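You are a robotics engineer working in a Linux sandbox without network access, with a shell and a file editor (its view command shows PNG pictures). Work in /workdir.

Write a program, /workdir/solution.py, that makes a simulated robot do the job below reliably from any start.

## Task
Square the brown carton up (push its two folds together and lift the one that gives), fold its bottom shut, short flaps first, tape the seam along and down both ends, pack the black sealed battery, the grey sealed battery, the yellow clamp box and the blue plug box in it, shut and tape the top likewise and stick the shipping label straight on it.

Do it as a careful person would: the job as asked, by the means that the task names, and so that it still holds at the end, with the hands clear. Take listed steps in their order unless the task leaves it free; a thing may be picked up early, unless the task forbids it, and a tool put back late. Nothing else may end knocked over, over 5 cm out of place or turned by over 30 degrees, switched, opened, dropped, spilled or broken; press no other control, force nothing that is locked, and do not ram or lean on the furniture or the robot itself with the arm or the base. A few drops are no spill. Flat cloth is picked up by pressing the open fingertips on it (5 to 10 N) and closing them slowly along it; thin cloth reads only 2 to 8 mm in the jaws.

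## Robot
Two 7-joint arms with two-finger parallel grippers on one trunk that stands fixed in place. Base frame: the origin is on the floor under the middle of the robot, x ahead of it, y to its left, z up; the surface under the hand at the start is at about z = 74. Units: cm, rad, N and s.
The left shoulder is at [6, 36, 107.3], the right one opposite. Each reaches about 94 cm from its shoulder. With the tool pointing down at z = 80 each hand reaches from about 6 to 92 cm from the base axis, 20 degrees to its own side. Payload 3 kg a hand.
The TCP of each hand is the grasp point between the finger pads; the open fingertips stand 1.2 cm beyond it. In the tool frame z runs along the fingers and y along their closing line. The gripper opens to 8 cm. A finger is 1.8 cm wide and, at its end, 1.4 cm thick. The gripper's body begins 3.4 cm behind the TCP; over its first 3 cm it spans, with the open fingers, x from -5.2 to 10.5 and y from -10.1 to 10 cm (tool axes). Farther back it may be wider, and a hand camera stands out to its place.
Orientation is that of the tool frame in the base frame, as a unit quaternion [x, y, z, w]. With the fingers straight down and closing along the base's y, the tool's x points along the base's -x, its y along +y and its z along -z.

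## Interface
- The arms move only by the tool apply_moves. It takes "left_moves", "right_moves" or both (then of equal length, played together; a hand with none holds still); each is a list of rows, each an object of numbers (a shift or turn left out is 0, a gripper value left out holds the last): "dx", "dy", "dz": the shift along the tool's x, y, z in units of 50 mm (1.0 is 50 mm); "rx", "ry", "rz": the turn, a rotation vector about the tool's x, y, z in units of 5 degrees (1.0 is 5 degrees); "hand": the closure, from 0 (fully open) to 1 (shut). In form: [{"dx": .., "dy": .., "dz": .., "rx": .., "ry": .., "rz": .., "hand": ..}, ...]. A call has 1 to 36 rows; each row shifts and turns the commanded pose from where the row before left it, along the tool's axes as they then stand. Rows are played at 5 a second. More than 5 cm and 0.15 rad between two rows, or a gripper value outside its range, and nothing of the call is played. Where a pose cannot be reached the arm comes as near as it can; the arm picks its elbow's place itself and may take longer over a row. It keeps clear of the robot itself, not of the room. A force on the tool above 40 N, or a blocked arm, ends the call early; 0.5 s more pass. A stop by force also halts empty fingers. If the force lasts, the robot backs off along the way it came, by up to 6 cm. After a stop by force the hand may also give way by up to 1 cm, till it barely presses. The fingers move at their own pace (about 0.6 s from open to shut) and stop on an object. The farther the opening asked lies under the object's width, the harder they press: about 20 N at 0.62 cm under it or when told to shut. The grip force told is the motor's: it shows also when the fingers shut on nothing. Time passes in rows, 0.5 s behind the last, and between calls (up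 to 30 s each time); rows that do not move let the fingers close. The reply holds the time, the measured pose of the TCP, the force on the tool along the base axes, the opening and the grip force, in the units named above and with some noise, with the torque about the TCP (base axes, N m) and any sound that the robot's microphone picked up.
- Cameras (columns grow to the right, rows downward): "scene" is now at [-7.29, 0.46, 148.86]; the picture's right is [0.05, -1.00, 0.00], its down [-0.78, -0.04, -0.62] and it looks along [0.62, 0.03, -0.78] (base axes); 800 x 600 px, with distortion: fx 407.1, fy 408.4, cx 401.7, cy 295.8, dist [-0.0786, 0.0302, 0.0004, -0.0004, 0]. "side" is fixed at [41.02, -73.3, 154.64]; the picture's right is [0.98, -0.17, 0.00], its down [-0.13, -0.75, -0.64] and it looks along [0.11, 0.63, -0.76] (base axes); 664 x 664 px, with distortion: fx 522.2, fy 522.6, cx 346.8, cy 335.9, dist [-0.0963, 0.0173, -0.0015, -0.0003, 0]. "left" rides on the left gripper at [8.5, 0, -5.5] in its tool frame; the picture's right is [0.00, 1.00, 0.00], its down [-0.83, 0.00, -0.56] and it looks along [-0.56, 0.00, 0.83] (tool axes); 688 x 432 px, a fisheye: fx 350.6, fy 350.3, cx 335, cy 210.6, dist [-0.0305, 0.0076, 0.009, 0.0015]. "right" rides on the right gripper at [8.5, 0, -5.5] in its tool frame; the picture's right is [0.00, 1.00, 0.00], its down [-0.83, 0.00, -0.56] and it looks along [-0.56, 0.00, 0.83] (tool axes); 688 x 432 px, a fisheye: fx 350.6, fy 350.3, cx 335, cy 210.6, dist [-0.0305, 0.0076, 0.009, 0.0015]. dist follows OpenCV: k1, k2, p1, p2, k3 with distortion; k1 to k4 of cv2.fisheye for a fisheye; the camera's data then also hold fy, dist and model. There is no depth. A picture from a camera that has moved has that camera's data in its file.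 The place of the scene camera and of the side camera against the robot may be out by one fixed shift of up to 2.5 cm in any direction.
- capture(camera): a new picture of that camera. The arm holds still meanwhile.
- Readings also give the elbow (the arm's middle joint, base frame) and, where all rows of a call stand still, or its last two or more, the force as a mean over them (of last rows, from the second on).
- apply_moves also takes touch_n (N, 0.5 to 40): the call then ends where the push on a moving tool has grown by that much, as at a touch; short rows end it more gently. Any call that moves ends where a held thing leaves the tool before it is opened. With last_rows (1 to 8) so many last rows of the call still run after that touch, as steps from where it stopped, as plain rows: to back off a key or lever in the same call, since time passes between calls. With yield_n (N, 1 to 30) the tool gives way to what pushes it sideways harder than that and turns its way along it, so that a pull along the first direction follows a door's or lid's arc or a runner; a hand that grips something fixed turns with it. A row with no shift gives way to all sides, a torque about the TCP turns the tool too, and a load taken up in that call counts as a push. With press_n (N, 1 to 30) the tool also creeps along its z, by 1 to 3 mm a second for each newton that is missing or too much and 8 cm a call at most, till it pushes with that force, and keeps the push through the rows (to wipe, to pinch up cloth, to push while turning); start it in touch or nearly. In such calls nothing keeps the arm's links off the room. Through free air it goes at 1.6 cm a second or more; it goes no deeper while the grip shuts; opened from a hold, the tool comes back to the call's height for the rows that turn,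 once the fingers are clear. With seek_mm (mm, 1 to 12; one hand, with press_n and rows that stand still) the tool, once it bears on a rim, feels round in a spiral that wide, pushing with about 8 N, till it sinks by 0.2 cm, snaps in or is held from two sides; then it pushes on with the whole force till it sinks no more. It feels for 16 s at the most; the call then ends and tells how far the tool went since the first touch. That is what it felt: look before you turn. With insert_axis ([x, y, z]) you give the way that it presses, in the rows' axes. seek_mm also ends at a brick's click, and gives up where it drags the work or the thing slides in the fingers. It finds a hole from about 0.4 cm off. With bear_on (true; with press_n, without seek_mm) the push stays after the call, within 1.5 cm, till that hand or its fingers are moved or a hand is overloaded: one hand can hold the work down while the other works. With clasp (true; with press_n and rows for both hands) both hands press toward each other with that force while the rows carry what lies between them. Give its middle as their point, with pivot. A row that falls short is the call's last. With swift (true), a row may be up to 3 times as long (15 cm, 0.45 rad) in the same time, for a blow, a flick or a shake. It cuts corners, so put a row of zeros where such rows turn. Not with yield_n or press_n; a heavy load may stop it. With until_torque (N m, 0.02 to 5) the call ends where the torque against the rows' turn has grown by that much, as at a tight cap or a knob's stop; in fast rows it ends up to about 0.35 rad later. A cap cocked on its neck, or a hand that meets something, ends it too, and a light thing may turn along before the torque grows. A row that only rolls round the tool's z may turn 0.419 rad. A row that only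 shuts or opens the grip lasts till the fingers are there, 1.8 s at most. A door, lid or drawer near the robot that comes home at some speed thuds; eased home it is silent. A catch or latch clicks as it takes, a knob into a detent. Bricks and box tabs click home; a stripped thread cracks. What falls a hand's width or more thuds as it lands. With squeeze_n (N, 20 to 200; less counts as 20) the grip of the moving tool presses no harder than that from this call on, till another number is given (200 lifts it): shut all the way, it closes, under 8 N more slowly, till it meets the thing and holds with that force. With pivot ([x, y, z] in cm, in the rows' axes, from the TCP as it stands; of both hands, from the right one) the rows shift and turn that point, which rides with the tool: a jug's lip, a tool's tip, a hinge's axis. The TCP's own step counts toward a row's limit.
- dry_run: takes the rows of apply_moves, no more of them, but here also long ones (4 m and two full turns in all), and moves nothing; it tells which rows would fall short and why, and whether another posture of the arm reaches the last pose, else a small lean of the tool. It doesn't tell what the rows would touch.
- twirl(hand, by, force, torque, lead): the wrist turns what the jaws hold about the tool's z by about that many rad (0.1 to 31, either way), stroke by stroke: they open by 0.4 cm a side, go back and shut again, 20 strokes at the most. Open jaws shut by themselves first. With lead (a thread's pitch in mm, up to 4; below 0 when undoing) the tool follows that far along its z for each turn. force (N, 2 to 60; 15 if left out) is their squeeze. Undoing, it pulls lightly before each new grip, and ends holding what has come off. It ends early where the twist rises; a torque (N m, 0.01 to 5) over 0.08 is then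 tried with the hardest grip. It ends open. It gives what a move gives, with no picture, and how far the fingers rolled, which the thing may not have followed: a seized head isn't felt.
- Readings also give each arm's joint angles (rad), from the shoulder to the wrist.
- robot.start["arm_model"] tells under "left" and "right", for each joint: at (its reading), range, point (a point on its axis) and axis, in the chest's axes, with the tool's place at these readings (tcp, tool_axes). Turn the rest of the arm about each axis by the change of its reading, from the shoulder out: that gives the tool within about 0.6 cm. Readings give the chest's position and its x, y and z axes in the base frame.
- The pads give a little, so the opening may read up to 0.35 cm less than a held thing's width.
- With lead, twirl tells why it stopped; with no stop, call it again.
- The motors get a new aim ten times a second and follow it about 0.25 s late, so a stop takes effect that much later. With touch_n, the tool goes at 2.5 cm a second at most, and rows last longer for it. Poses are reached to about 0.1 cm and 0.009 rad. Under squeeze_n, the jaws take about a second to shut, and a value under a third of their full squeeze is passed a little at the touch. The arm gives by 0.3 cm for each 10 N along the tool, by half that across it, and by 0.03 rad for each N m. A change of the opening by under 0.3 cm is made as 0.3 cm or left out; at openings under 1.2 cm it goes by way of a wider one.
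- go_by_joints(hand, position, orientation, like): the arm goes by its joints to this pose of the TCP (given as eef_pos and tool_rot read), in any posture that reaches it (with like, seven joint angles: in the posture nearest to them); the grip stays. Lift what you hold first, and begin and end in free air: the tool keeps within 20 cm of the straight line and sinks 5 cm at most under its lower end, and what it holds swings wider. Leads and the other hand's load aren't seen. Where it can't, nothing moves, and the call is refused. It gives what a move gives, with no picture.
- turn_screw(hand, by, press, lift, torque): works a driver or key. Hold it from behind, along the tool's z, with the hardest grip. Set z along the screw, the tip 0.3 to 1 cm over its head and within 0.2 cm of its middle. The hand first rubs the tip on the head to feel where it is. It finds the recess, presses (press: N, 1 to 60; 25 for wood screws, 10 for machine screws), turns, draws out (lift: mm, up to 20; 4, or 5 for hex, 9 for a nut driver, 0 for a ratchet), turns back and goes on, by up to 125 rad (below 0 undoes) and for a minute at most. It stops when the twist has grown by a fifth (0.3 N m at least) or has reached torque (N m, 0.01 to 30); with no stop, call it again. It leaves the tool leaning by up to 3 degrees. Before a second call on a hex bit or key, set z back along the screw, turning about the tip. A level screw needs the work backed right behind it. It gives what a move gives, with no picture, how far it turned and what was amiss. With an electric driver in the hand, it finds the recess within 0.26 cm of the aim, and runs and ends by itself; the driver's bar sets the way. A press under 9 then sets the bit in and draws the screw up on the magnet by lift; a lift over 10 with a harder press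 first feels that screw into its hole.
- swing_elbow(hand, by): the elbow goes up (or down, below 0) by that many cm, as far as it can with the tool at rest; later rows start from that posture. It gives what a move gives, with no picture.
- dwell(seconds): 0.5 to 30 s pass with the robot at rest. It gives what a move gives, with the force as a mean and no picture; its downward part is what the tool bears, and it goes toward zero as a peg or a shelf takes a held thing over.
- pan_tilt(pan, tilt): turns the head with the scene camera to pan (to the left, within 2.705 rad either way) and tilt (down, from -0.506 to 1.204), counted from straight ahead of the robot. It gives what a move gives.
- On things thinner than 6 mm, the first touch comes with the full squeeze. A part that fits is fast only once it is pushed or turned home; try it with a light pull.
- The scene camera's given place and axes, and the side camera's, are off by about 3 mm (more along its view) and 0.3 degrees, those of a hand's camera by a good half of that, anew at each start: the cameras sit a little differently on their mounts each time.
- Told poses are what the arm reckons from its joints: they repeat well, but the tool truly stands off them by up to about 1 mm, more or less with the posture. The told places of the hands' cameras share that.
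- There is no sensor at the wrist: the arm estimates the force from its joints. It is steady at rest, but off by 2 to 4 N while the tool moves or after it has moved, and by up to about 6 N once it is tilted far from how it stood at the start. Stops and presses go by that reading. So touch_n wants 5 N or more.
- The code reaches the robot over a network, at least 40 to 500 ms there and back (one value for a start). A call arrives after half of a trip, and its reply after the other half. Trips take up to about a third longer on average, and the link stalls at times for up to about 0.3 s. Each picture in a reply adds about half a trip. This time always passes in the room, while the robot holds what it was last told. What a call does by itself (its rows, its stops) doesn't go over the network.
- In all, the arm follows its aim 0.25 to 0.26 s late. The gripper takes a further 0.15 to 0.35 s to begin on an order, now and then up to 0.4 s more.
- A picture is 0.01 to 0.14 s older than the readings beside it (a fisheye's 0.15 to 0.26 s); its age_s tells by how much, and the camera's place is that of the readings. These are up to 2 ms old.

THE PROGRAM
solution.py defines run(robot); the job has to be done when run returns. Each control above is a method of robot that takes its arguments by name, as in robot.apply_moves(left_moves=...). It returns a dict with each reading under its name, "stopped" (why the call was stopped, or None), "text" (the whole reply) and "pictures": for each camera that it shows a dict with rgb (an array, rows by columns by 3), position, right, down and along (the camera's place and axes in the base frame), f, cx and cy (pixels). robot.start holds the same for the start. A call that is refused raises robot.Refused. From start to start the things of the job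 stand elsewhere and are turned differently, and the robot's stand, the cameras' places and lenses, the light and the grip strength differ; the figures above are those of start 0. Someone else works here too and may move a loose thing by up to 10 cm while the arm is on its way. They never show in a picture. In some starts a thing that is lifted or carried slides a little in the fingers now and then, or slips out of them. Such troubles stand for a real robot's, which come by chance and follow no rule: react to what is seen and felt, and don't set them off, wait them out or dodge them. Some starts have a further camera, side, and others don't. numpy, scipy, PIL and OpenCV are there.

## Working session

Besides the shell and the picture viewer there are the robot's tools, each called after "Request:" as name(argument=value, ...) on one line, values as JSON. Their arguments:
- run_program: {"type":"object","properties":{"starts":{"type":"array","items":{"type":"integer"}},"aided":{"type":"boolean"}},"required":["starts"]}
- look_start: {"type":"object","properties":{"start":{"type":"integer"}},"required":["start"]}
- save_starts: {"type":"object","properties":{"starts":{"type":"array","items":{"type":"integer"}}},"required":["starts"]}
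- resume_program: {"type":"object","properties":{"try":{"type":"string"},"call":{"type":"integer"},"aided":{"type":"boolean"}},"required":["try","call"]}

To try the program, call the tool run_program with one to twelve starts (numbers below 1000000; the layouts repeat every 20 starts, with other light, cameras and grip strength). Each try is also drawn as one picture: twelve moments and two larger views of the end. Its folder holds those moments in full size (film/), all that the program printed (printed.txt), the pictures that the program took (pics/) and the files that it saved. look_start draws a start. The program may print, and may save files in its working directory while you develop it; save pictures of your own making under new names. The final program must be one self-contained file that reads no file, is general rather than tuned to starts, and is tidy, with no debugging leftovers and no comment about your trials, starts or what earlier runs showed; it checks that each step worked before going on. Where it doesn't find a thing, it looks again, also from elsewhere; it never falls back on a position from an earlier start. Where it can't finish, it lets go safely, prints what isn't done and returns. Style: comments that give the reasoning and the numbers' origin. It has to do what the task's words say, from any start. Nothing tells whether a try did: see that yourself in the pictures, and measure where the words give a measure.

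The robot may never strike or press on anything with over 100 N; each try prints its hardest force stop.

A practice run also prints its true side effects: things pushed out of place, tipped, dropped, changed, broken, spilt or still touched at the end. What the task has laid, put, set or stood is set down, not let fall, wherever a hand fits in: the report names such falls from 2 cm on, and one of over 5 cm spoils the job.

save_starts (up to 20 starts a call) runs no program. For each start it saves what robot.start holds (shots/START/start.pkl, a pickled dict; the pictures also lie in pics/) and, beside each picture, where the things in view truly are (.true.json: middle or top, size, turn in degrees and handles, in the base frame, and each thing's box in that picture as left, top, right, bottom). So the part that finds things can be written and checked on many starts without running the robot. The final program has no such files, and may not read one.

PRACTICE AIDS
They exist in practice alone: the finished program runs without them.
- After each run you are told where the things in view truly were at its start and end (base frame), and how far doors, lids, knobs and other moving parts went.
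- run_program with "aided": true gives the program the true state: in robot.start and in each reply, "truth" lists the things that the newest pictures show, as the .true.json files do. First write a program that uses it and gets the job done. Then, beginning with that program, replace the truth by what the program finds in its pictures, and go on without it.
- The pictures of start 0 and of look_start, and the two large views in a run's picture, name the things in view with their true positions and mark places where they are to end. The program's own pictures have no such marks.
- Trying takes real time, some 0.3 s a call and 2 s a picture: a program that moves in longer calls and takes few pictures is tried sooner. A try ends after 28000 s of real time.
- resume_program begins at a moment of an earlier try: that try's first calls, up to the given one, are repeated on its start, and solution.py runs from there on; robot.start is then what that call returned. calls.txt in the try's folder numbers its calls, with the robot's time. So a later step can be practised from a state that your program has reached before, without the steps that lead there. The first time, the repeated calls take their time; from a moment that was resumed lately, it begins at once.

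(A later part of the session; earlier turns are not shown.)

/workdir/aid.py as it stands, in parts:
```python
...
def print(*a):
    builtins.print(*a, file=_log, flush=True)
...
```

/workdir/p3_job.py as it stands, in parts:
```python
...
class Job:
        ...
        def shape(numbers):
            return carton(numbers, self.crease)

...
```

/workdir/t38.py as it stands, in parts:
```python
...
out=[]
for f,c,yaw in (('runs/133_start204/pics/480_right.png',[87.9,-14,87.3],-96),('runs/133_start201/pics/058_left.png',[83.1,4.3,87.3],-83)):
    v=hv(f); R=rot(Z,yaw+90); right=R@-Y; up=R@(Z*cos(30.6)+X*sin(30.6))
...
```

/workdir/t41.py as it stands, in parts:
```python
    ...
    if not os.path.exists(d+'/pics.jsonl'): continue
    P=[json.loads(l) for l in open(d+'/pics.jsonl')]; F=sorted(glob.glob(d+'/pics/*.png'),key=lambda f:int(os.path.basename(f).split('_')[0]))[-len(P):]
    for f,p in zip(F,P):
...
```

Request:
run_program(starts=[272,273,274,275,276,277])

```text
start 272: the program ran to its end; ended at 950 s after 434 calls; force stops 0; side effects: none; picture: runs/147_start272/film.png
truly, at the start (base frame, cm): brown carton middle [35.6, -3.0, 74.2], turned -73.0 degrees; black sealed battery middle [39.5, 16.8, 76.9], turned -160.0 degrees; brown carton inside top [31.3, -4.3, 82.8], turned -73.0 degrees; grey sealed battery middle [39.0, 27.5, 76.9], turned -99.0 degrees; yellow clamp box middle [52.6, 24.3, 76.0], turned 46.0 degrees; blue plug box middle [58.2, 36.1, 76.2], turned -6.0 degrees; shipping label middle [62.7, -37.7, 81.5], turned -93.0 degrees; brown carton back top flap middle [49.5, -16.6, 75.2], turned to 0.0 degrees (shut 90.0, open 0.0); brown carton right top flap middle [50.1, -20.0, 74.5], turned to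 -0.0 degrees (shut 90.0, open 0.0); label feeder middle [65.3, -37.8, 77.7], turned -93.0 degrees; carton leaflet middle [78.8, -4.7, 87.3], turned -85.0 degrees; brown carton left top flap middle [43.2, 3.0, 74.9], turned to 0.0 degrees (shut 90.0, open 0.0); brown carton front top flap middle [44.6, -0.3, 74.2], turned to 0.0 degrees (shut 90.0, open 0.0); brown carton back wall middle [40.5, -19.3, 75.2], turned to 178.0 degrees (shut 90.0, open 0.0); brown carton right wall middle [41.5, -22.7, 74.5], turned to 2.0 degrees (shut 90.0, open 0.0); brown carton left wall middle [34.6, 0.3, 74.9], turned to 2.0 degrees (shut 90.0, open 0.0)
truly, at the end (base frame, cm): brown carton middle [47.4, 15.5, 79.2], turned -1.0 degrees; black sealed battery middle [42.1, 4.1, 77.6], turned 89.0 degrees; brown carton inside top [47.2, 6.8, 74.8], turned -1.0 degrees; grey sealed battery middle [48.8, 4.0, 77.2], turned -92.0 degrees; yellow clamp box middle [56.8, 3.7, 76.7], turned 89.0 degrees; blue plug box middle [37.7, 4.2, 77.0], turned -91.0 degrees; shipping label middle [47.9, 2.9, 84.5], turned -91.0 degrees; red tape gun middle [39.2, -44.8, 76.9], turned 36.0 degrees; label feeder middle [65.3, -37.8, 77.7], turned -93.0 degrees; brown carton front top flap middle [47.3, 11.2, 84.3], turned to 90.2 degrees (shut 90.0, open 0.0); brown carton left top flap middle [39.5, 7.1, 83.9], turned to 89.9 degrees (shut 90.0, open 0.0)
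truly, parts that move: brown carton back top flap turns from 90 (shut) to 0 (open) degrees: 0 at the start, -71.1 to 90.3 on the way, 90.1 at the end; brown carton right top flap turns from 90 (shut) to 0 (open) degrees: -0 at the start, -0 to 115.6 on the way, 89.9 at the end; brown carton left top flap turns from 90 (shut) to 0 (open) degrees: 0 at the start, 0 to 113.1 on the way, 89.9 at the end; brown carton front top flap turns from 90 (shut) to 0 (open) degrees: 0 at the start, -0.4 to 90.3 on the way, 90.2 at the end; brown carton back wall turns from 90 (shut) to 0 (open) degrees: 178 at the start, 45.6 to 178 on the way, 90.8 at the end; brown carton right wall turns from 90 (shut) to 0 (open) degrees: 2 at the start, 2 to 134.4 on the way, 89.2 at the end; brown carton left wall turns from 90 (shut) to 0 (open) degrees: 2 at the start, 2 to 134.4 on the way, 89.2 at the end; brown carton right bottom flap turns from 90 (shut) to 0 (open) degrees: -0 at the start, -0.1 to 115.6 on the way, 89.7 at the end

start 273: the program ran to its end; ended at 922 s after 446 calls; force stops 0; side effects: none; picture: runs/147_start273/film.png
truly, at the start (base frame, cm): brown carton middle [36.8, 6.6, 74.2], turned -91.0 degrees; black sealed battery middle [50.5, 41.9, 76.9], turned 51.0 degrees; brown carton inside top [32.3, 6.7, 82.8], turned -91.0 degrees; grey sealed battery middle [60.7, 35.0, 76.9], turned 50.0 degrees; yellow clamp box middle [38.6, 38.9, 76.0], turned 98.0 degrees; blue plug box middle [64.2, 11.9, 76.2], turned 13.0 degrees; shipping label middle [60.5, -35.0, 81.5], turned -90.0 degrees; carton leaflet middle [82.9, -10.0, 87.3], turned -90.0 degrees; brown carton back top flap middle [45.8, -10.5, 75.2], turned to 0.0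 degrees (shut 90.0, open 0.0); label feeder middle [63.1, -35.0, 77.7], turned -90.0 degrees; brown carton right top flap middle [45.4, -14.1, 74.5], turned to -0.0 degrees (shut 90.0, open 0.0); brown carton front top flap middle [46.2, 6.4, 74.2], turned to 0.0 degrees (shut 90.0, open 0.0); brown carton left top flap middle [45.8, 10.0, 74.9], turned to 0.0 degrees (shut 90.0, open 0.0); brown carton back wall middle [36.4, -10.4, 75.2], turned to 178.0 degrees (shut 90.0, open 0.0); brown carton right wall middle [36.4, -13.9, 74.5], turned to 2.0 degrees (shut 90.0, open 0.0); brown carton left wall middle [36.8, 10.1, 74.9], turned to 2.0 degrees (shut 90.0, open 0.0)
truly, at the end (base frame, cm): brown carton middle [51.6, 15.5, 79.2], turned -1.0 degrees; black sealed battery middle [46.2, 4.4, 77.6], turned 90.0 degrees; brown carton inside top [51.4, 6.9, 74.8], turned -1.0 degrees; grey sealed battery middle [52.7, 4.3, 77.2], turned 89.0 degrees; yellow clamp box middle [60.6, 3.8, 76.7], turned 89.0 degrees; blue plug box middle [41.8, 4.3, 77.0], turned -90.0 degrees; shipping label middle [51.9, 2.7, 84.5], turned -91.0 degrees; red tape gun middle [40.0, -41.0, 76.9], turned 34.0 degrees; label feeder middle [63.1, -35.0, 77.7], turned -90.0 degrees; brown carton front top flap middle [51.5, 11.2, 84.3], turned to 90.2 degrees (shut 90.0, open 0.0); brown carton left top flap middle [43.7, 7.1, 83.9], turned to 89.9 degrees (shut 90.0, open 0.0)
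truly, parts that move: brown carton back top flap turns from 90 (shut) to 0 (open) degrees: 0 at the start, -71.3 to 90.3 on the way, 90.1 at the end; brown carton right top flap turns from 90 (shut) to 0 (open) degrees: -0 at the start, -0 to 113.6 on the way, 89.9 at the end; brown carton front top flap turns from 90 (shut) to 0 (open) degrees: 0 at the start, -0.3 to 90.3 on the way, 90.2 at the end; brown carton left top flap turns from 90 (shut) to 0 (open) degrees: 0 at the start, 0 to 113.7 on the way, 89.9 at the end; brown carton back wall turns from 90 (shut) to 0 (open) degrees: 178 at the start, 45.5 to 178 on the way, 90.9 at the end; brown carton right wall turns from 90 (shut) to 0 (open) degrees: 2 at the start, 2 to 134.5 on the way, 89.1 at the end; brown carton left wall turns from 90 (shut) to 0 (open) degrees: 2 at the start, 2 to 134.5 on the way, 89.1 at the end; brown carton back bottom flap turns from 90 (shut) to 0 (open) degrees: 0 at the start, -62.9 to 90.3 on the way, 90 at the end

start 274: the program ran to its end; ended at 967 s after 449 calls; force stops 0; side effects: none; picture: runs/147_start274/film.png
truly, at the start (base frame, cm): brown carton middle [42.2, 1.2, 74.2], turned 13.0 degrees; black sealed battery middle [33.6, 20.4, 76.9], turned 173.0 degrees; brown carton inside top [43.2, -3.1, 82.8], turned 13.0 degrees; grey sealed battery middle [47.4, 30.7, 76.9], turned 138.0 degrees; yellow clamp box middle [47.8, 43.0, 76.0], turned 80.0 degrees; blue plug box middle [69.7, 34.4, 76.2], turned -115.0 degrees; shipping label middle [62.6, -27.6, 81.5], turned -91.0 degrees; brown carton front bottom flap middle [44.3, -7.9, 74.2], turned to 0.0 degrees (shut 90.0, open 0.0); brown carton left bottom flap middle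 [40.8, -8.3, 74.9], turned to 0.0 degrees (shut 90.0, open 0.0); brown carton back top flap middle [56.6, 14.2, 75.2], turned to 0.0 degrees (shut 90.0, open 0.0); brown carton left wall middle [38.7, 0.4, 74.9], turned to 2.0 degrees (shut 90.0, open 0.0); brown carton back bottom flap middle [60.8, -4.1, 75.2], turned to 0.0 degrees (shut 90.0, open 0.0); brown carton back wall middle [58.7, 5.0, 75.2], turned to 178.0 degrees (shut 90.0, open 0.0); brown carton front top flap middle [40.1, 10.4, 74.2], turned to 0.0 degrees (shut 90.0, open 0.0); brown carton left top flap middle [36.7, 9.2, 74.9], turned to 0.0 degrees (shut 90.0, open 0.0); brown carton right bottom flap middle [64.2, -2.9, 74.5], turned to -0.0 degrees (shut 90.0, open 0.0)
truly, at the end (base frame, cm): brown carton middle [52.1, 16.0, 79.2], turned -1.0 degrees; black sealed battery middle [47.0, 4.9, 77.6], turned 89.0 degrees; brown carton inside top [52.0, 7.3, 74.8], turned -1.0 degrees; grey sealed battery middle [53.5, 4.7, 77.2], turned 89.0 degrees; yellow clamp box middle [61.5, 4.2, 76.7], turned 89.0 degrees; blue plug box middle [42.6, 4.9, 77.0], turned -91.0 degrees; shipping label middle [51.5, 3.3, 84.5], turned -92.0 degrees; red tape gun middle [41.8, -37.1, 76.9], turned 43.0 degrees; brown carton front top flap middle [52.0, 11.7, 84.3], turned to 90.2 degrees (shut 90.0, open 0.0); label feeder middle [65.2, -27.7, 77.7], turned -91.0 degrees; brown carton left top flap middle [44.3, 7.5, 83.9], turned to 89.9 degrees (shut 90.0, open 0.0)
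truly, parts that move: brown carton front bottom flap turns from 90 (shut) to 0 (open) degrees: 0 at the start, -0.2 to 90.3 on the way, 90 at the end; brown carton left bottom flap turns from 90 (shut) to 0 (open) degrees: 0 at the start, 0 to 113.8 on the way, 89.7 at the end; brown carton back top flap turns from 90 (shut) to 0 (open) degrees: 0 at the start, -71.5 to 90.3 on the way, 90.1 at the end; brown carton left wall turns from 90 (shut) to 0 (open) degrees: 2 at the start, 2 to 134.7 on the way, 88.8 at the end; brown carton back bottom flap turns from 90 (shut) to 0 (open) degrees: 0 at the start, -62.7 to 90.3 on the way, 90 at the end; brown carton back wall turns from 90 (shut) to 0 (open) degrees: 178 at the start, 45.3 to 178 on the way, 91.2 at the end; brown carton front top flap turns from 90 (shut) to 0 (open) degrees: 0 at the start, -1.5 to 90.3 on the way, 90.2 at the end; brown carton left top flap turns from 90 (shut) to 0 (open) degrees: 0 at the start, -0.4 to 113 on the way, 89.9 at the end

start 275: the program ran to its end; ended at 957 s after 443 calls; force stops 0; side effects: none; picture: runs/147_start275/film.png
truly, at the start (base frame, cm): brown carton middle [46.3, 2.1, 74.2], turned -61.0 degrees; black sealed battery middle [42.8, 24.6, 76.9], turned -86.0 degrees; brown carton inside top [42.4, 0.0, 82.8], turned -61.0 degrees; grey sealed battery middle [62.0, 25.5, 76.9], turned -92.0 degrees; yellow clamp box middle [71.5, 12.0, 76.0], turned 63.0 degrees; blue plug box middle [52.3, 36.7, 76.2], turned 149.0 degrees; shipping label middle [67.6, -39.8, 81.5], turned -93.0 degrees; brown carton back wall middle [54.5, -12.7, 75.2], turned to 178.0 degrees (shut 90.0, open 0.0); brown carton right wall middle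 [56.3, -15.8, 74.5], turned to 2.0 degrees (shut 90.0, open 0.0); brown carton back top flap middle [62.8, -8.2, 75.2], turned to 0.0 degrees (shut 90.0, open 0.0); brown carton right top flap middle [64.1, -11.4, 74.5], turned to -0.0 degrees (shut 90.0, open 0.0); brown carton left top flap middle [52.5, 9.6, 74.9], turned to 0.0 degrees (shut 90.0, open 0.0); brown carton back bottom flap middle [46.3, -17.3, 75.2], turned to 0.0 degrees (shut 90.0, open 0.0); brown carton right bottom flap middle [48.4, -20.2, 74.5], turned to -0.0 degrees (shut 90.0, open 0.0); brown carton front top flap middle [54.5, 6.7, 74.2], turned to 0.0 degrees (shut 90.0, open 0.0); brown carton left wall middle [44.6, 5.2, 74.9], turned to 2.0 degrees (shut 90.0, open 0.0)
truly, at the end (base frame, cm): brown carton middle [51.8, 15.6, 79.2], turned 0.0 degrees; black sealed battery middle [46.7, 4.1, 77.6], turned -89.0 degrees; brown carton inside top [51.8, 6.9, 74.8], turned 0.0 degrees; grey sealed battery middle [53.1, 4.3, 77.2], turned -90.0 degrees; yellow clamp box middle [61.2, 4.0, 76.7], turned 89.0 degrees; blue plug box middle [42.2, 4.0, 77.0], turned 91.0 degrees; shipping label middle [52.4, 3.0, 84.5], turned -90.0 degrees; red tape gun middle [45.5, -46.9, 76.9], turned 31.0 degrees; brown carton front top flap middle [51.8, 11.3, 84.3], turned to 90.2 degrees (shut 90.0, open 0.0); label feeder middle [70.2, -39.9, 77.7], turned -93.0 degrees; brown carton left top flap middle [44.1, 7.0, 83.9], turned to 89.9 degrees (shut 90.0, open 0.0)
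truly, parts that move: brown carton back wall turns from 90 (shut) to 0 (open) degrees: 178 at the start, 45.7 to 178 on the way, 91.1 at the end; brown carton right wall turns from 90 (shut) to 0 (open) degrees: 2 at the start, 2 to 134.3 on the way, 88.9 at the end; brown carton back top flap turns from 90 (shut) to 0 (open) degrees: 0 at the start, -71.6 to 90.3 on the way, 90.1 at the end; brown carton right top flap turns from 90 (shut) to 0 (open) degrees: -0 at the start, -0 to 112.5 on the way, 89.9 at the end; brown carton left top flap turns from 90 (shut) to 0 (open) degrees: 0 at the start, 0 to 113.6 on the way, 89.9 at the end; brown carton back bottom flap turns from 90 (shut) to 0 (open) degrees: 0 at the start, -63.3 to 90.3 on the way, 90 at the end; brown carton right bottom flap turns from 90 (shut) to 0 (open) degrees: -0 at the start, -0.1 to 115.2 on the way, 89.7 at the end; brown carton front top flap turns from 90 (shut) to 0 (open) degrees: 0 at the start, -0.5 to 90.3 on the way, 90.2 at the end

start 276: the program ran to its end; ended at 970 s after 432 calls; force stops 0; side effects: none; picture: runs/147_start276/film.png
truly, at the start (base frame, cm): brown carton middle [51.6, 8.9, 74.2], turned -57.0 degrees; black sealed battery middle [45.4, 43.0, 76.9], turned -89.0 degrees; brown carton inside top [47.8, 6.5, 82.8], turned -57.0 degrees; grey sealed battery middle [73.4, 20.7, 76.9], turned 62.0 degrees; yellow clamp box middle [75.2, 6.4, 76.0], turned -44.0 degrees; blue plug box middle [69.4, 36.3, 76.2], turned -73.0 degrees; shipping label middle [71.3, -21.8, 81.5], turned -90.0 degrees; brown carton left top flap middle [57.2, 16.7, 74.9], turned to 0.0 degrees (shut 90.0, open 0.0); brown carton back bottom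 flap middle [52.9, -10.5, 75.2], turned to 0.0 degrees (shut 90.0, open 0.0); brown carton left wall middle [49.7, 11.9, 74.9], turned to 2.0 degrees (shut 90.0, open 0.0); brown carton back wall middle [60.8, -5.4, 75.2], turned to 178.0 degrees (shut 90.0, open 0.0); brown carton front top flap middle [59.5, 14.0, 74.2], turned to 0.0 degrees (shut 90.0, open 0.0); brown carton left bottom flap middle [42.1, 7.0, 74.9], turned to 0.0 degrees (shut 90.0, open 0.0); brown carton front bottom flap middle [43.7, 3.8, 74.2], turned to 0.0 degrees (shut 90.0, open 0.0); brown carton back top flap middle [68.7, -0.3, 75.2], turned to 0.0 degrees (shut 90.0, open 0.0); red tape gun middle [49.5, -35.6, 76.9], turned 35.0 degrees
truly, at the end (base frame, cm): brown carton middle [51.5, 15.5, 79.2], turned -1.0 degrees; black sealed battery middle [46.4, 4.1, 77.6], turned -89.0 degrees; brown carton inside top [51.4, 6.8, 74.8], turned -1.0 degrees; grey sealed battery middle [53.0, 4.3, 77.2], turned 90.0 degrees; yellow clamp box middle [61.0, 3.8, 76.7], turned -90.0 degrees; blue plug box middle [41.9, 4.1, 77.0], turned -89.0 degrees; shipping label middle [52.0, 2.8, 84.5], turned -91.0 degrees; red tape gun middle [49.3, -36.4, 76.9], turned 34.0 degrees; brown carton front top flap middle [51.5, 11.1, 84.3], turned to 90.2 degrees (shut 90.0, open 0.0); brown carton left top flap middle [43.7, 7.0, 83.9], turned to 89.9 degrees (shut 90.0, open 0.0)
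truly, parts that move: brown carton left top flap turns from 90 (shut) to 0 (open) degrees: 0 at the start, 0 to 113.6 on the way, 89.9 at the end; brown carton back bottom flap turns from 90 (shut) to 0 (open) degrees: 0 at the start, -63.6 to 90.3 on the way, 90 at the end; brown carton left wall turns from 90 (shut) to 0 (open) degrees: 2 at the start, 2 to 134.9 on the way, 88.4 at the end; brown carton back wall turns from 90 (shut) to 0 (open) degrees: 178 at the start, 45.1 to 178 on the way, 91.6 at the end; brown carton front top flap turns from 90 (shut) to 0 (open) degrees: 0 at the start, -0.4 to 90.3 on the way, 90.2 at the end; brown carton left bottom flap turns from 90 (shut) to 0 (open) degrees: 0 at the start, 0 to 114.6 on the way, 89.7 at the end; brown carton front bottom flap turns from 90 (shut) to 0 (open) degrees: 0 at the start, -0.3 to 90.3 on the way, 90 at the end; brown carton back top flap turns from 90 (shut) to 0 (open) degrees: 0 at the start, -71.4 to 90.3 on the way, 90.1 at the end

start 277: the program ran to its end; ended at 1002 s after 421 calls; force stops 0; side effects: none; picture: runs/147_start277/film.png
truly, at the start (base frame, cm): brown carton middle [58.0, 8.5, 74.2], turned -90.0 degrees; black sealed battery middle [62.9, 36.3, 76.9], turned -64.0 degrees; brown carton inside top [53.5, 8.5, 82.8], turned -90.0 degrees; grey sealed battery middle [57.7, 46.6, 76.9], turned 5.0 degrees; yellow clamp box middle [77.5, 18.4, 76.0], turned 23.0 degrees; blue plug box middle [76.4, 39.7, 76.2], turned -89.0 degrees; shipping label middle [75.5, -30.0, 81.5], turned -90.0 degrees; brown carton back bottom flap middle [48.6, -8.5, 75.2], turned to 0.0 degrees (shut 90.0, open 0.0); brown carton back wall middle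 [58.0, -8.5, 75.2], turned to 178.0 degrees (shut 90.0, open 0.0); brown carton right bottom flap middle [49.0, -12.0, 74.5], turned to -0.0 degrees (shut 90.0, open 0.0); brown carton right wall middle [58.0, -12.0, 74.5], turned to 2.0 degrees (shut 90.0, open 0.0); brown carton back top flap middle [67.4, -8.5, 75.2], turned to 0.0 degrees (shut 90.0, open 0.0); brown carton right top flap middle [67.0, -12.0, 74.5], turned to -0.0 degrees (shut 90.0, open 0.0); brown carton front bottom flap middle [48.6, 8.5, 74.2], turned to 0.0 degrees (shut 90.0, open 0.0); brown carton left bottom flap middle [49.0, 12.0, 74.9], turned to 0.0 degrees (shut 90.0, open 0.0); brown carton left wall middle [58.0, 12.0, 74.9], turned to 2.0 degrees (shut 90.0, open 0.0)
truly, at the end (base frame, cm): brown carton middle [51.9, 15.6, 79.2], turned -1.0 degrees; black sealed battery middle [46.5, 4.4, 77.6], turned -91.0 degrees; brown carton inside top [51.8, 7.0, 74.8], turned -1.0 degrees; grey sealed battery middle [53.0, 4.4, 77.2], turned -91.0 degrees; yellow clamp box middle [61.0, 4.2, 76.7], turned -91.0 degrees; blue plug box middle [42.1, 4.4, 77.0], turned -91.0 degrees; shipping label middle [52.2, 2.9, 84.5], turned -91.0 degrees; red tape gun middle [55.2, -35.4, 76.9], turned 34.0 degrees; brown carton front top flap middle [51.9, 11.3, 84.3], turned to 90.2 degrees (shut 90.0, open 0.0); brown carton left top flap middle [44.0, 7.1, 83.9], turned to 89.9 degrees (shut 90.0, open 0.0)
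truly, parts that move: brown carton back bottom flap turns from 90 (shut) to 0 (open) degrees: 0 at the start, -63.5 to 90.3 on the way, 90 at the end; brown carton back wall turns from 90 (shut) to 0 (open) degrees: 178 at the start, 45.3 to 178 on the way, 90.1 at the end; brown carton right bottom flap turns from 90 (shut) to 0 (open) degrees: -0 at the start, -0 to 115 on the way, 89.7 at the end; brown carton right wall turns from 90 (shut) to 0 (open) degrees: 2 at the start, 2 to 134.7 on the way, 89.9 at the end; brown carton back top flap turns from 90 (shut) to 0 (open) degrees: 0 at the start, -71.5 to 90.3 on the way, 90.1 at the end; brown carton right top flap turns from 90 (shut) to 0 (open) degrees: -0 at the start, -0 to 114.6 on the way, 89.9 at the end; brown carton front bottom flap turns from 90 (shut) to 0 (open) degrees: 0 at the start, -1 to 90.3 on the way, 90 at the end; brown carton left bottom flap turns from 90 (shut) to 0 (open) degrees: 0 at the start, 0 to 114.4 on the way, 89.7 at the end
```

```bash
cd /workdir; for d in runs/147_* runs/146_start2{67,68,69,70}; do echo $d "printed: [$(cat $d/printed.txt)]"; done; cat p1_core.py p2_vision.py p3_job.py | cmp - solution.py && echo final-build; ls runs/147_start272/film | tail -3
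python3 - <<'E'
import glob,cv2,numpy as np,os
T=[]
for d in sorted(glob.glob('runs/147_*'))+['runs/146_start%d'%k for k in (267,268,269,270)]:
    f=sorted(glob.glob(d+'/film/*'))[-1]; im=cv2.imread(f); h,w=im.shape[:2]
    im=cv2.resize(im,(380,int(380*h/w))); cv2.putText(im,d[-3:],(5,20),0,.7,(0,255,255),2); T.append(im)
H=min(t.shape[0] for t in T); T=[t[:H] for t in T]
cv2.imwrite('v/a.png',np.vstack([np.hstack(T[:5]),np.hstack(T[5:])]))
T=[]
for d in sorted(glob.glob('runs/147_*')):
    F=sorted(glob.glob(d+'/pics/*.png'),key=lambda f:int(os.path.basename(f).split('_')[0])); n=lambda f:int(os.path.basename(f).split('_')[0])
    pairs=[(a,b) for a,b in zip(F,F[1:]) if a.endswith('left.png') and b.endswith('right.png') and n(b)==n(a)+1]
    print(d,[n(a) for a,b in pairs])
    col=[cv2.resize(cv2.imread(f)[30:420,150:540],(240,240)) for p in pairs[-2:] for f in p]; cv2.putText(col[0],d[-3:],(5,20),0,.7,(0,255,255),2); T.append(np.vstack(col))
cv2.imwrite('v/b.png',np.hstack(T))
E
./ls_ 146_start26 110 2>/dev/null | grep -i "slip\|left the\|thud" | head; grep -l "thud" runs/146_*/log.txt
```

```text
runs/147_start272 printed: []
runs/147_start273 printed: []
runs/147_start274 printed: []
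runs/147_start275 printed: []
runs/147_start276 printed: []
runs/147_start277 printed: []
runs/146_start267 printed: []
runs/146_start268 printed: []
runs/146_start269 printed: []
runs/146_start270 printed: []
final-build
09_709s.png
10_827s.png
11_950s.png
runs/147_start272 [5, 71, 81, 99, 118, 135, 167, 236, 239, 255, 357, 386, 452, 455, 481]
runs/147_start273 [5, 83, 93, 111, 130, 147, 179, 253, 256, 272, 371, 400, 466, 469, 494]
runs/147_start274 [7, 86, 96, 106, 123, 142, 159, 191, 260, 263, 278, 376, 405, 472, 475, 500]
runs/147_start275 [7, 83, 94, 112, 130, 148, 180, 251, 254, 271, 370, 399, 465, 468, 494]
runs/147_start276 [7, 73, 83, 101, 119, 136, 168, 239, 242, 258, 357, 386, 452, 455, 480]
runs/147_start277 [7, 58, 68, 87, 106, 124, 156, 227, 230, 245, 344, 373, 443, 446, 471]
 702.7 carry:398 L[58.3,32.7,100.9] F[-1,-1,-1] g0.0 thud !! row 11 (left hand): the held thing left the tool
 637.8 pick:384 L[73.1,32.7,86.7] F[-0,1,-1] g0.0 !! row 4 (left hand): the held thing left the tool
runs/146_start261/log.txt
```

View /workdir/v/a.png

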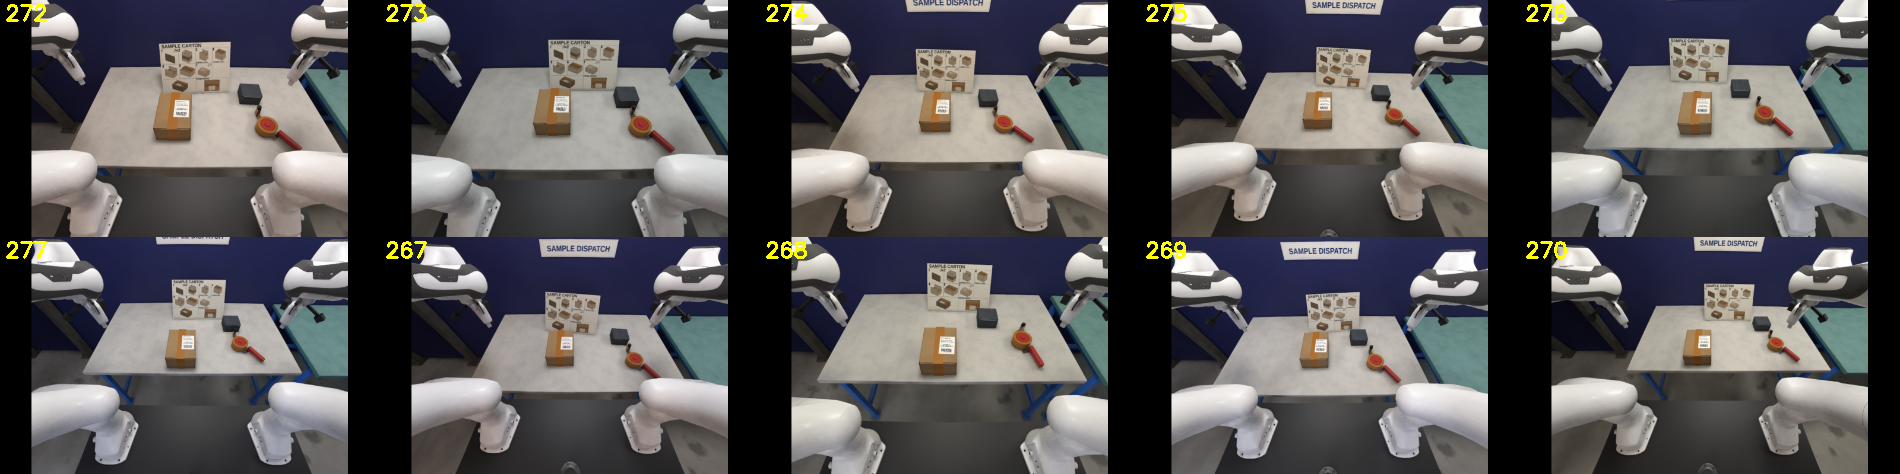

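View /workdir/v/b.png

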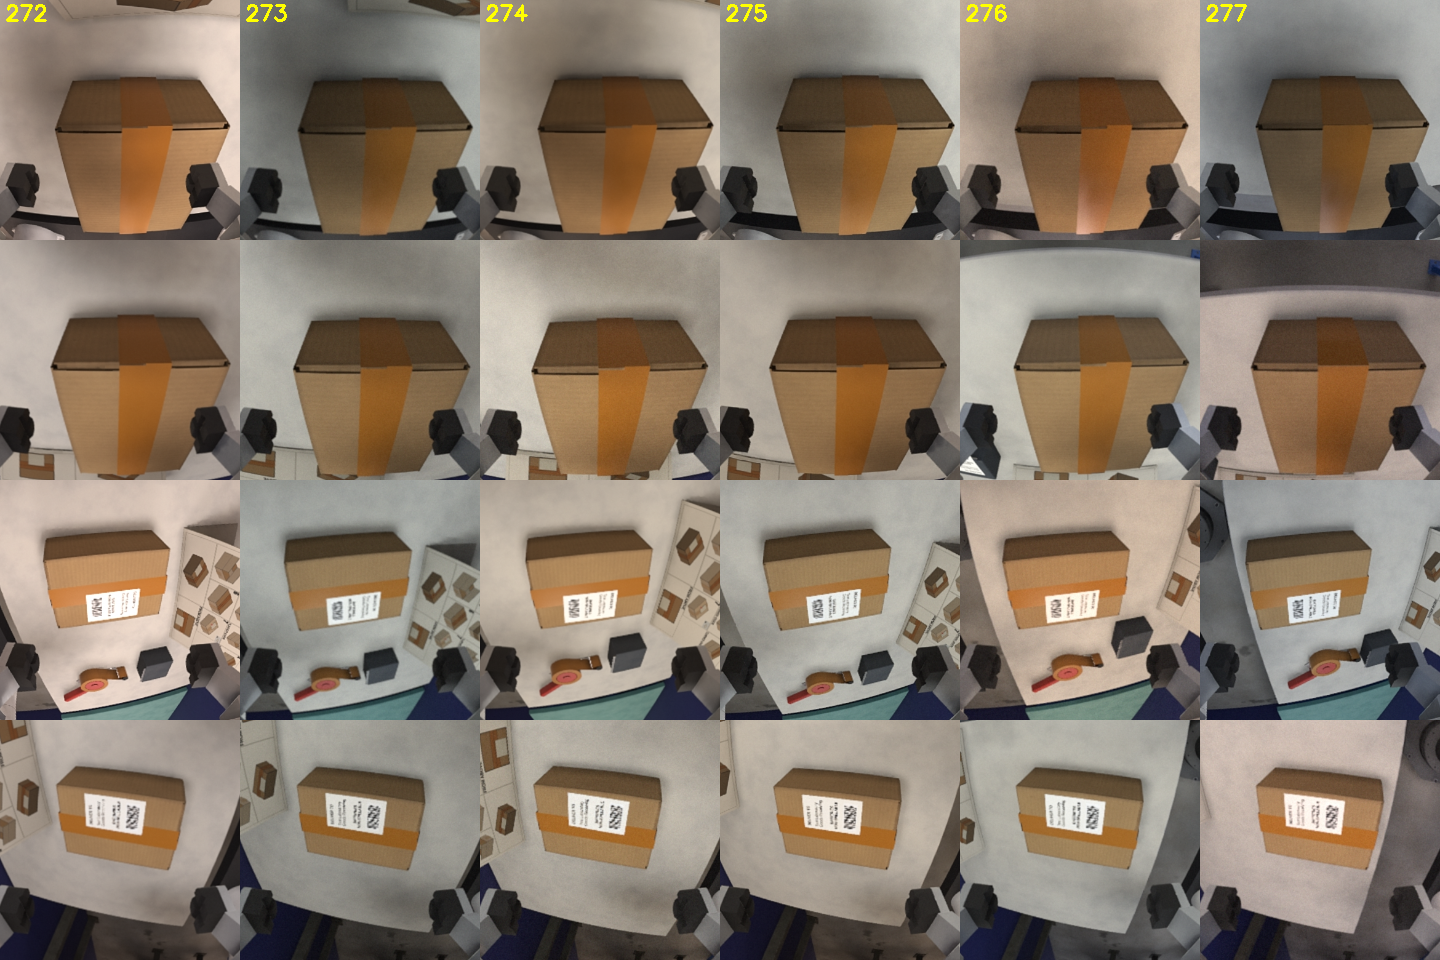

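```bash
cd /workdir && for f in $(grep -l "left the tool" runs/146_*/log.txt); do echo $f; grep -B14 "left the tool" $f | grep "still_there\|left the tool" | cut -c1-130; grep -A25 "left the tool" $f | grep "find_item\|put_in (" | head -2 | cut -c1-120; done; grep -l "Stopped" runs/146_*/printed.txt; grep "> find_gun\|> take_gun" runs/146_start268/log.txt | cut -c1-70
```

```text
runs/146_start261/log.txt
       > still_there (np.True_, 'black sealed battery', (61.9, 49.0, -0.1 deg), (9.7, 4.3, 5.2), None)
 702.7 carry:398 L[58.3,32.7,100.9] F[-1,-1,-1] g0.0  thud !! row 11 (left hand): the held thing left the tool
       > put_in ('black sealed battery', None)
       > find_item ('black sealed battery', (58.8, 38.2, 153.5 deg), (9.7, 4.3, 5.2), None)
runs/146_start265/log.txt
       > still_there (np.True_, 'grey sealed battery', (73.2, 32.7, 130.3 deg), (9.7, 2.5, 5.2), None)
 637.8 pick:384 L[73.1,32.7,86.7] F[-0,1,-1] g0.0   !! row 4 (left hand): the held thing left the tool
       > put_in ('grey sealed battery', None)
       > find_gun ((58.2, -41.8, 12.2 deg), 1, None)
       > take_gun ((58.3, -41.1, 11.8 deg), None)
       > take_gun ((58.1, -41.6, 11.1 deg), None)
```

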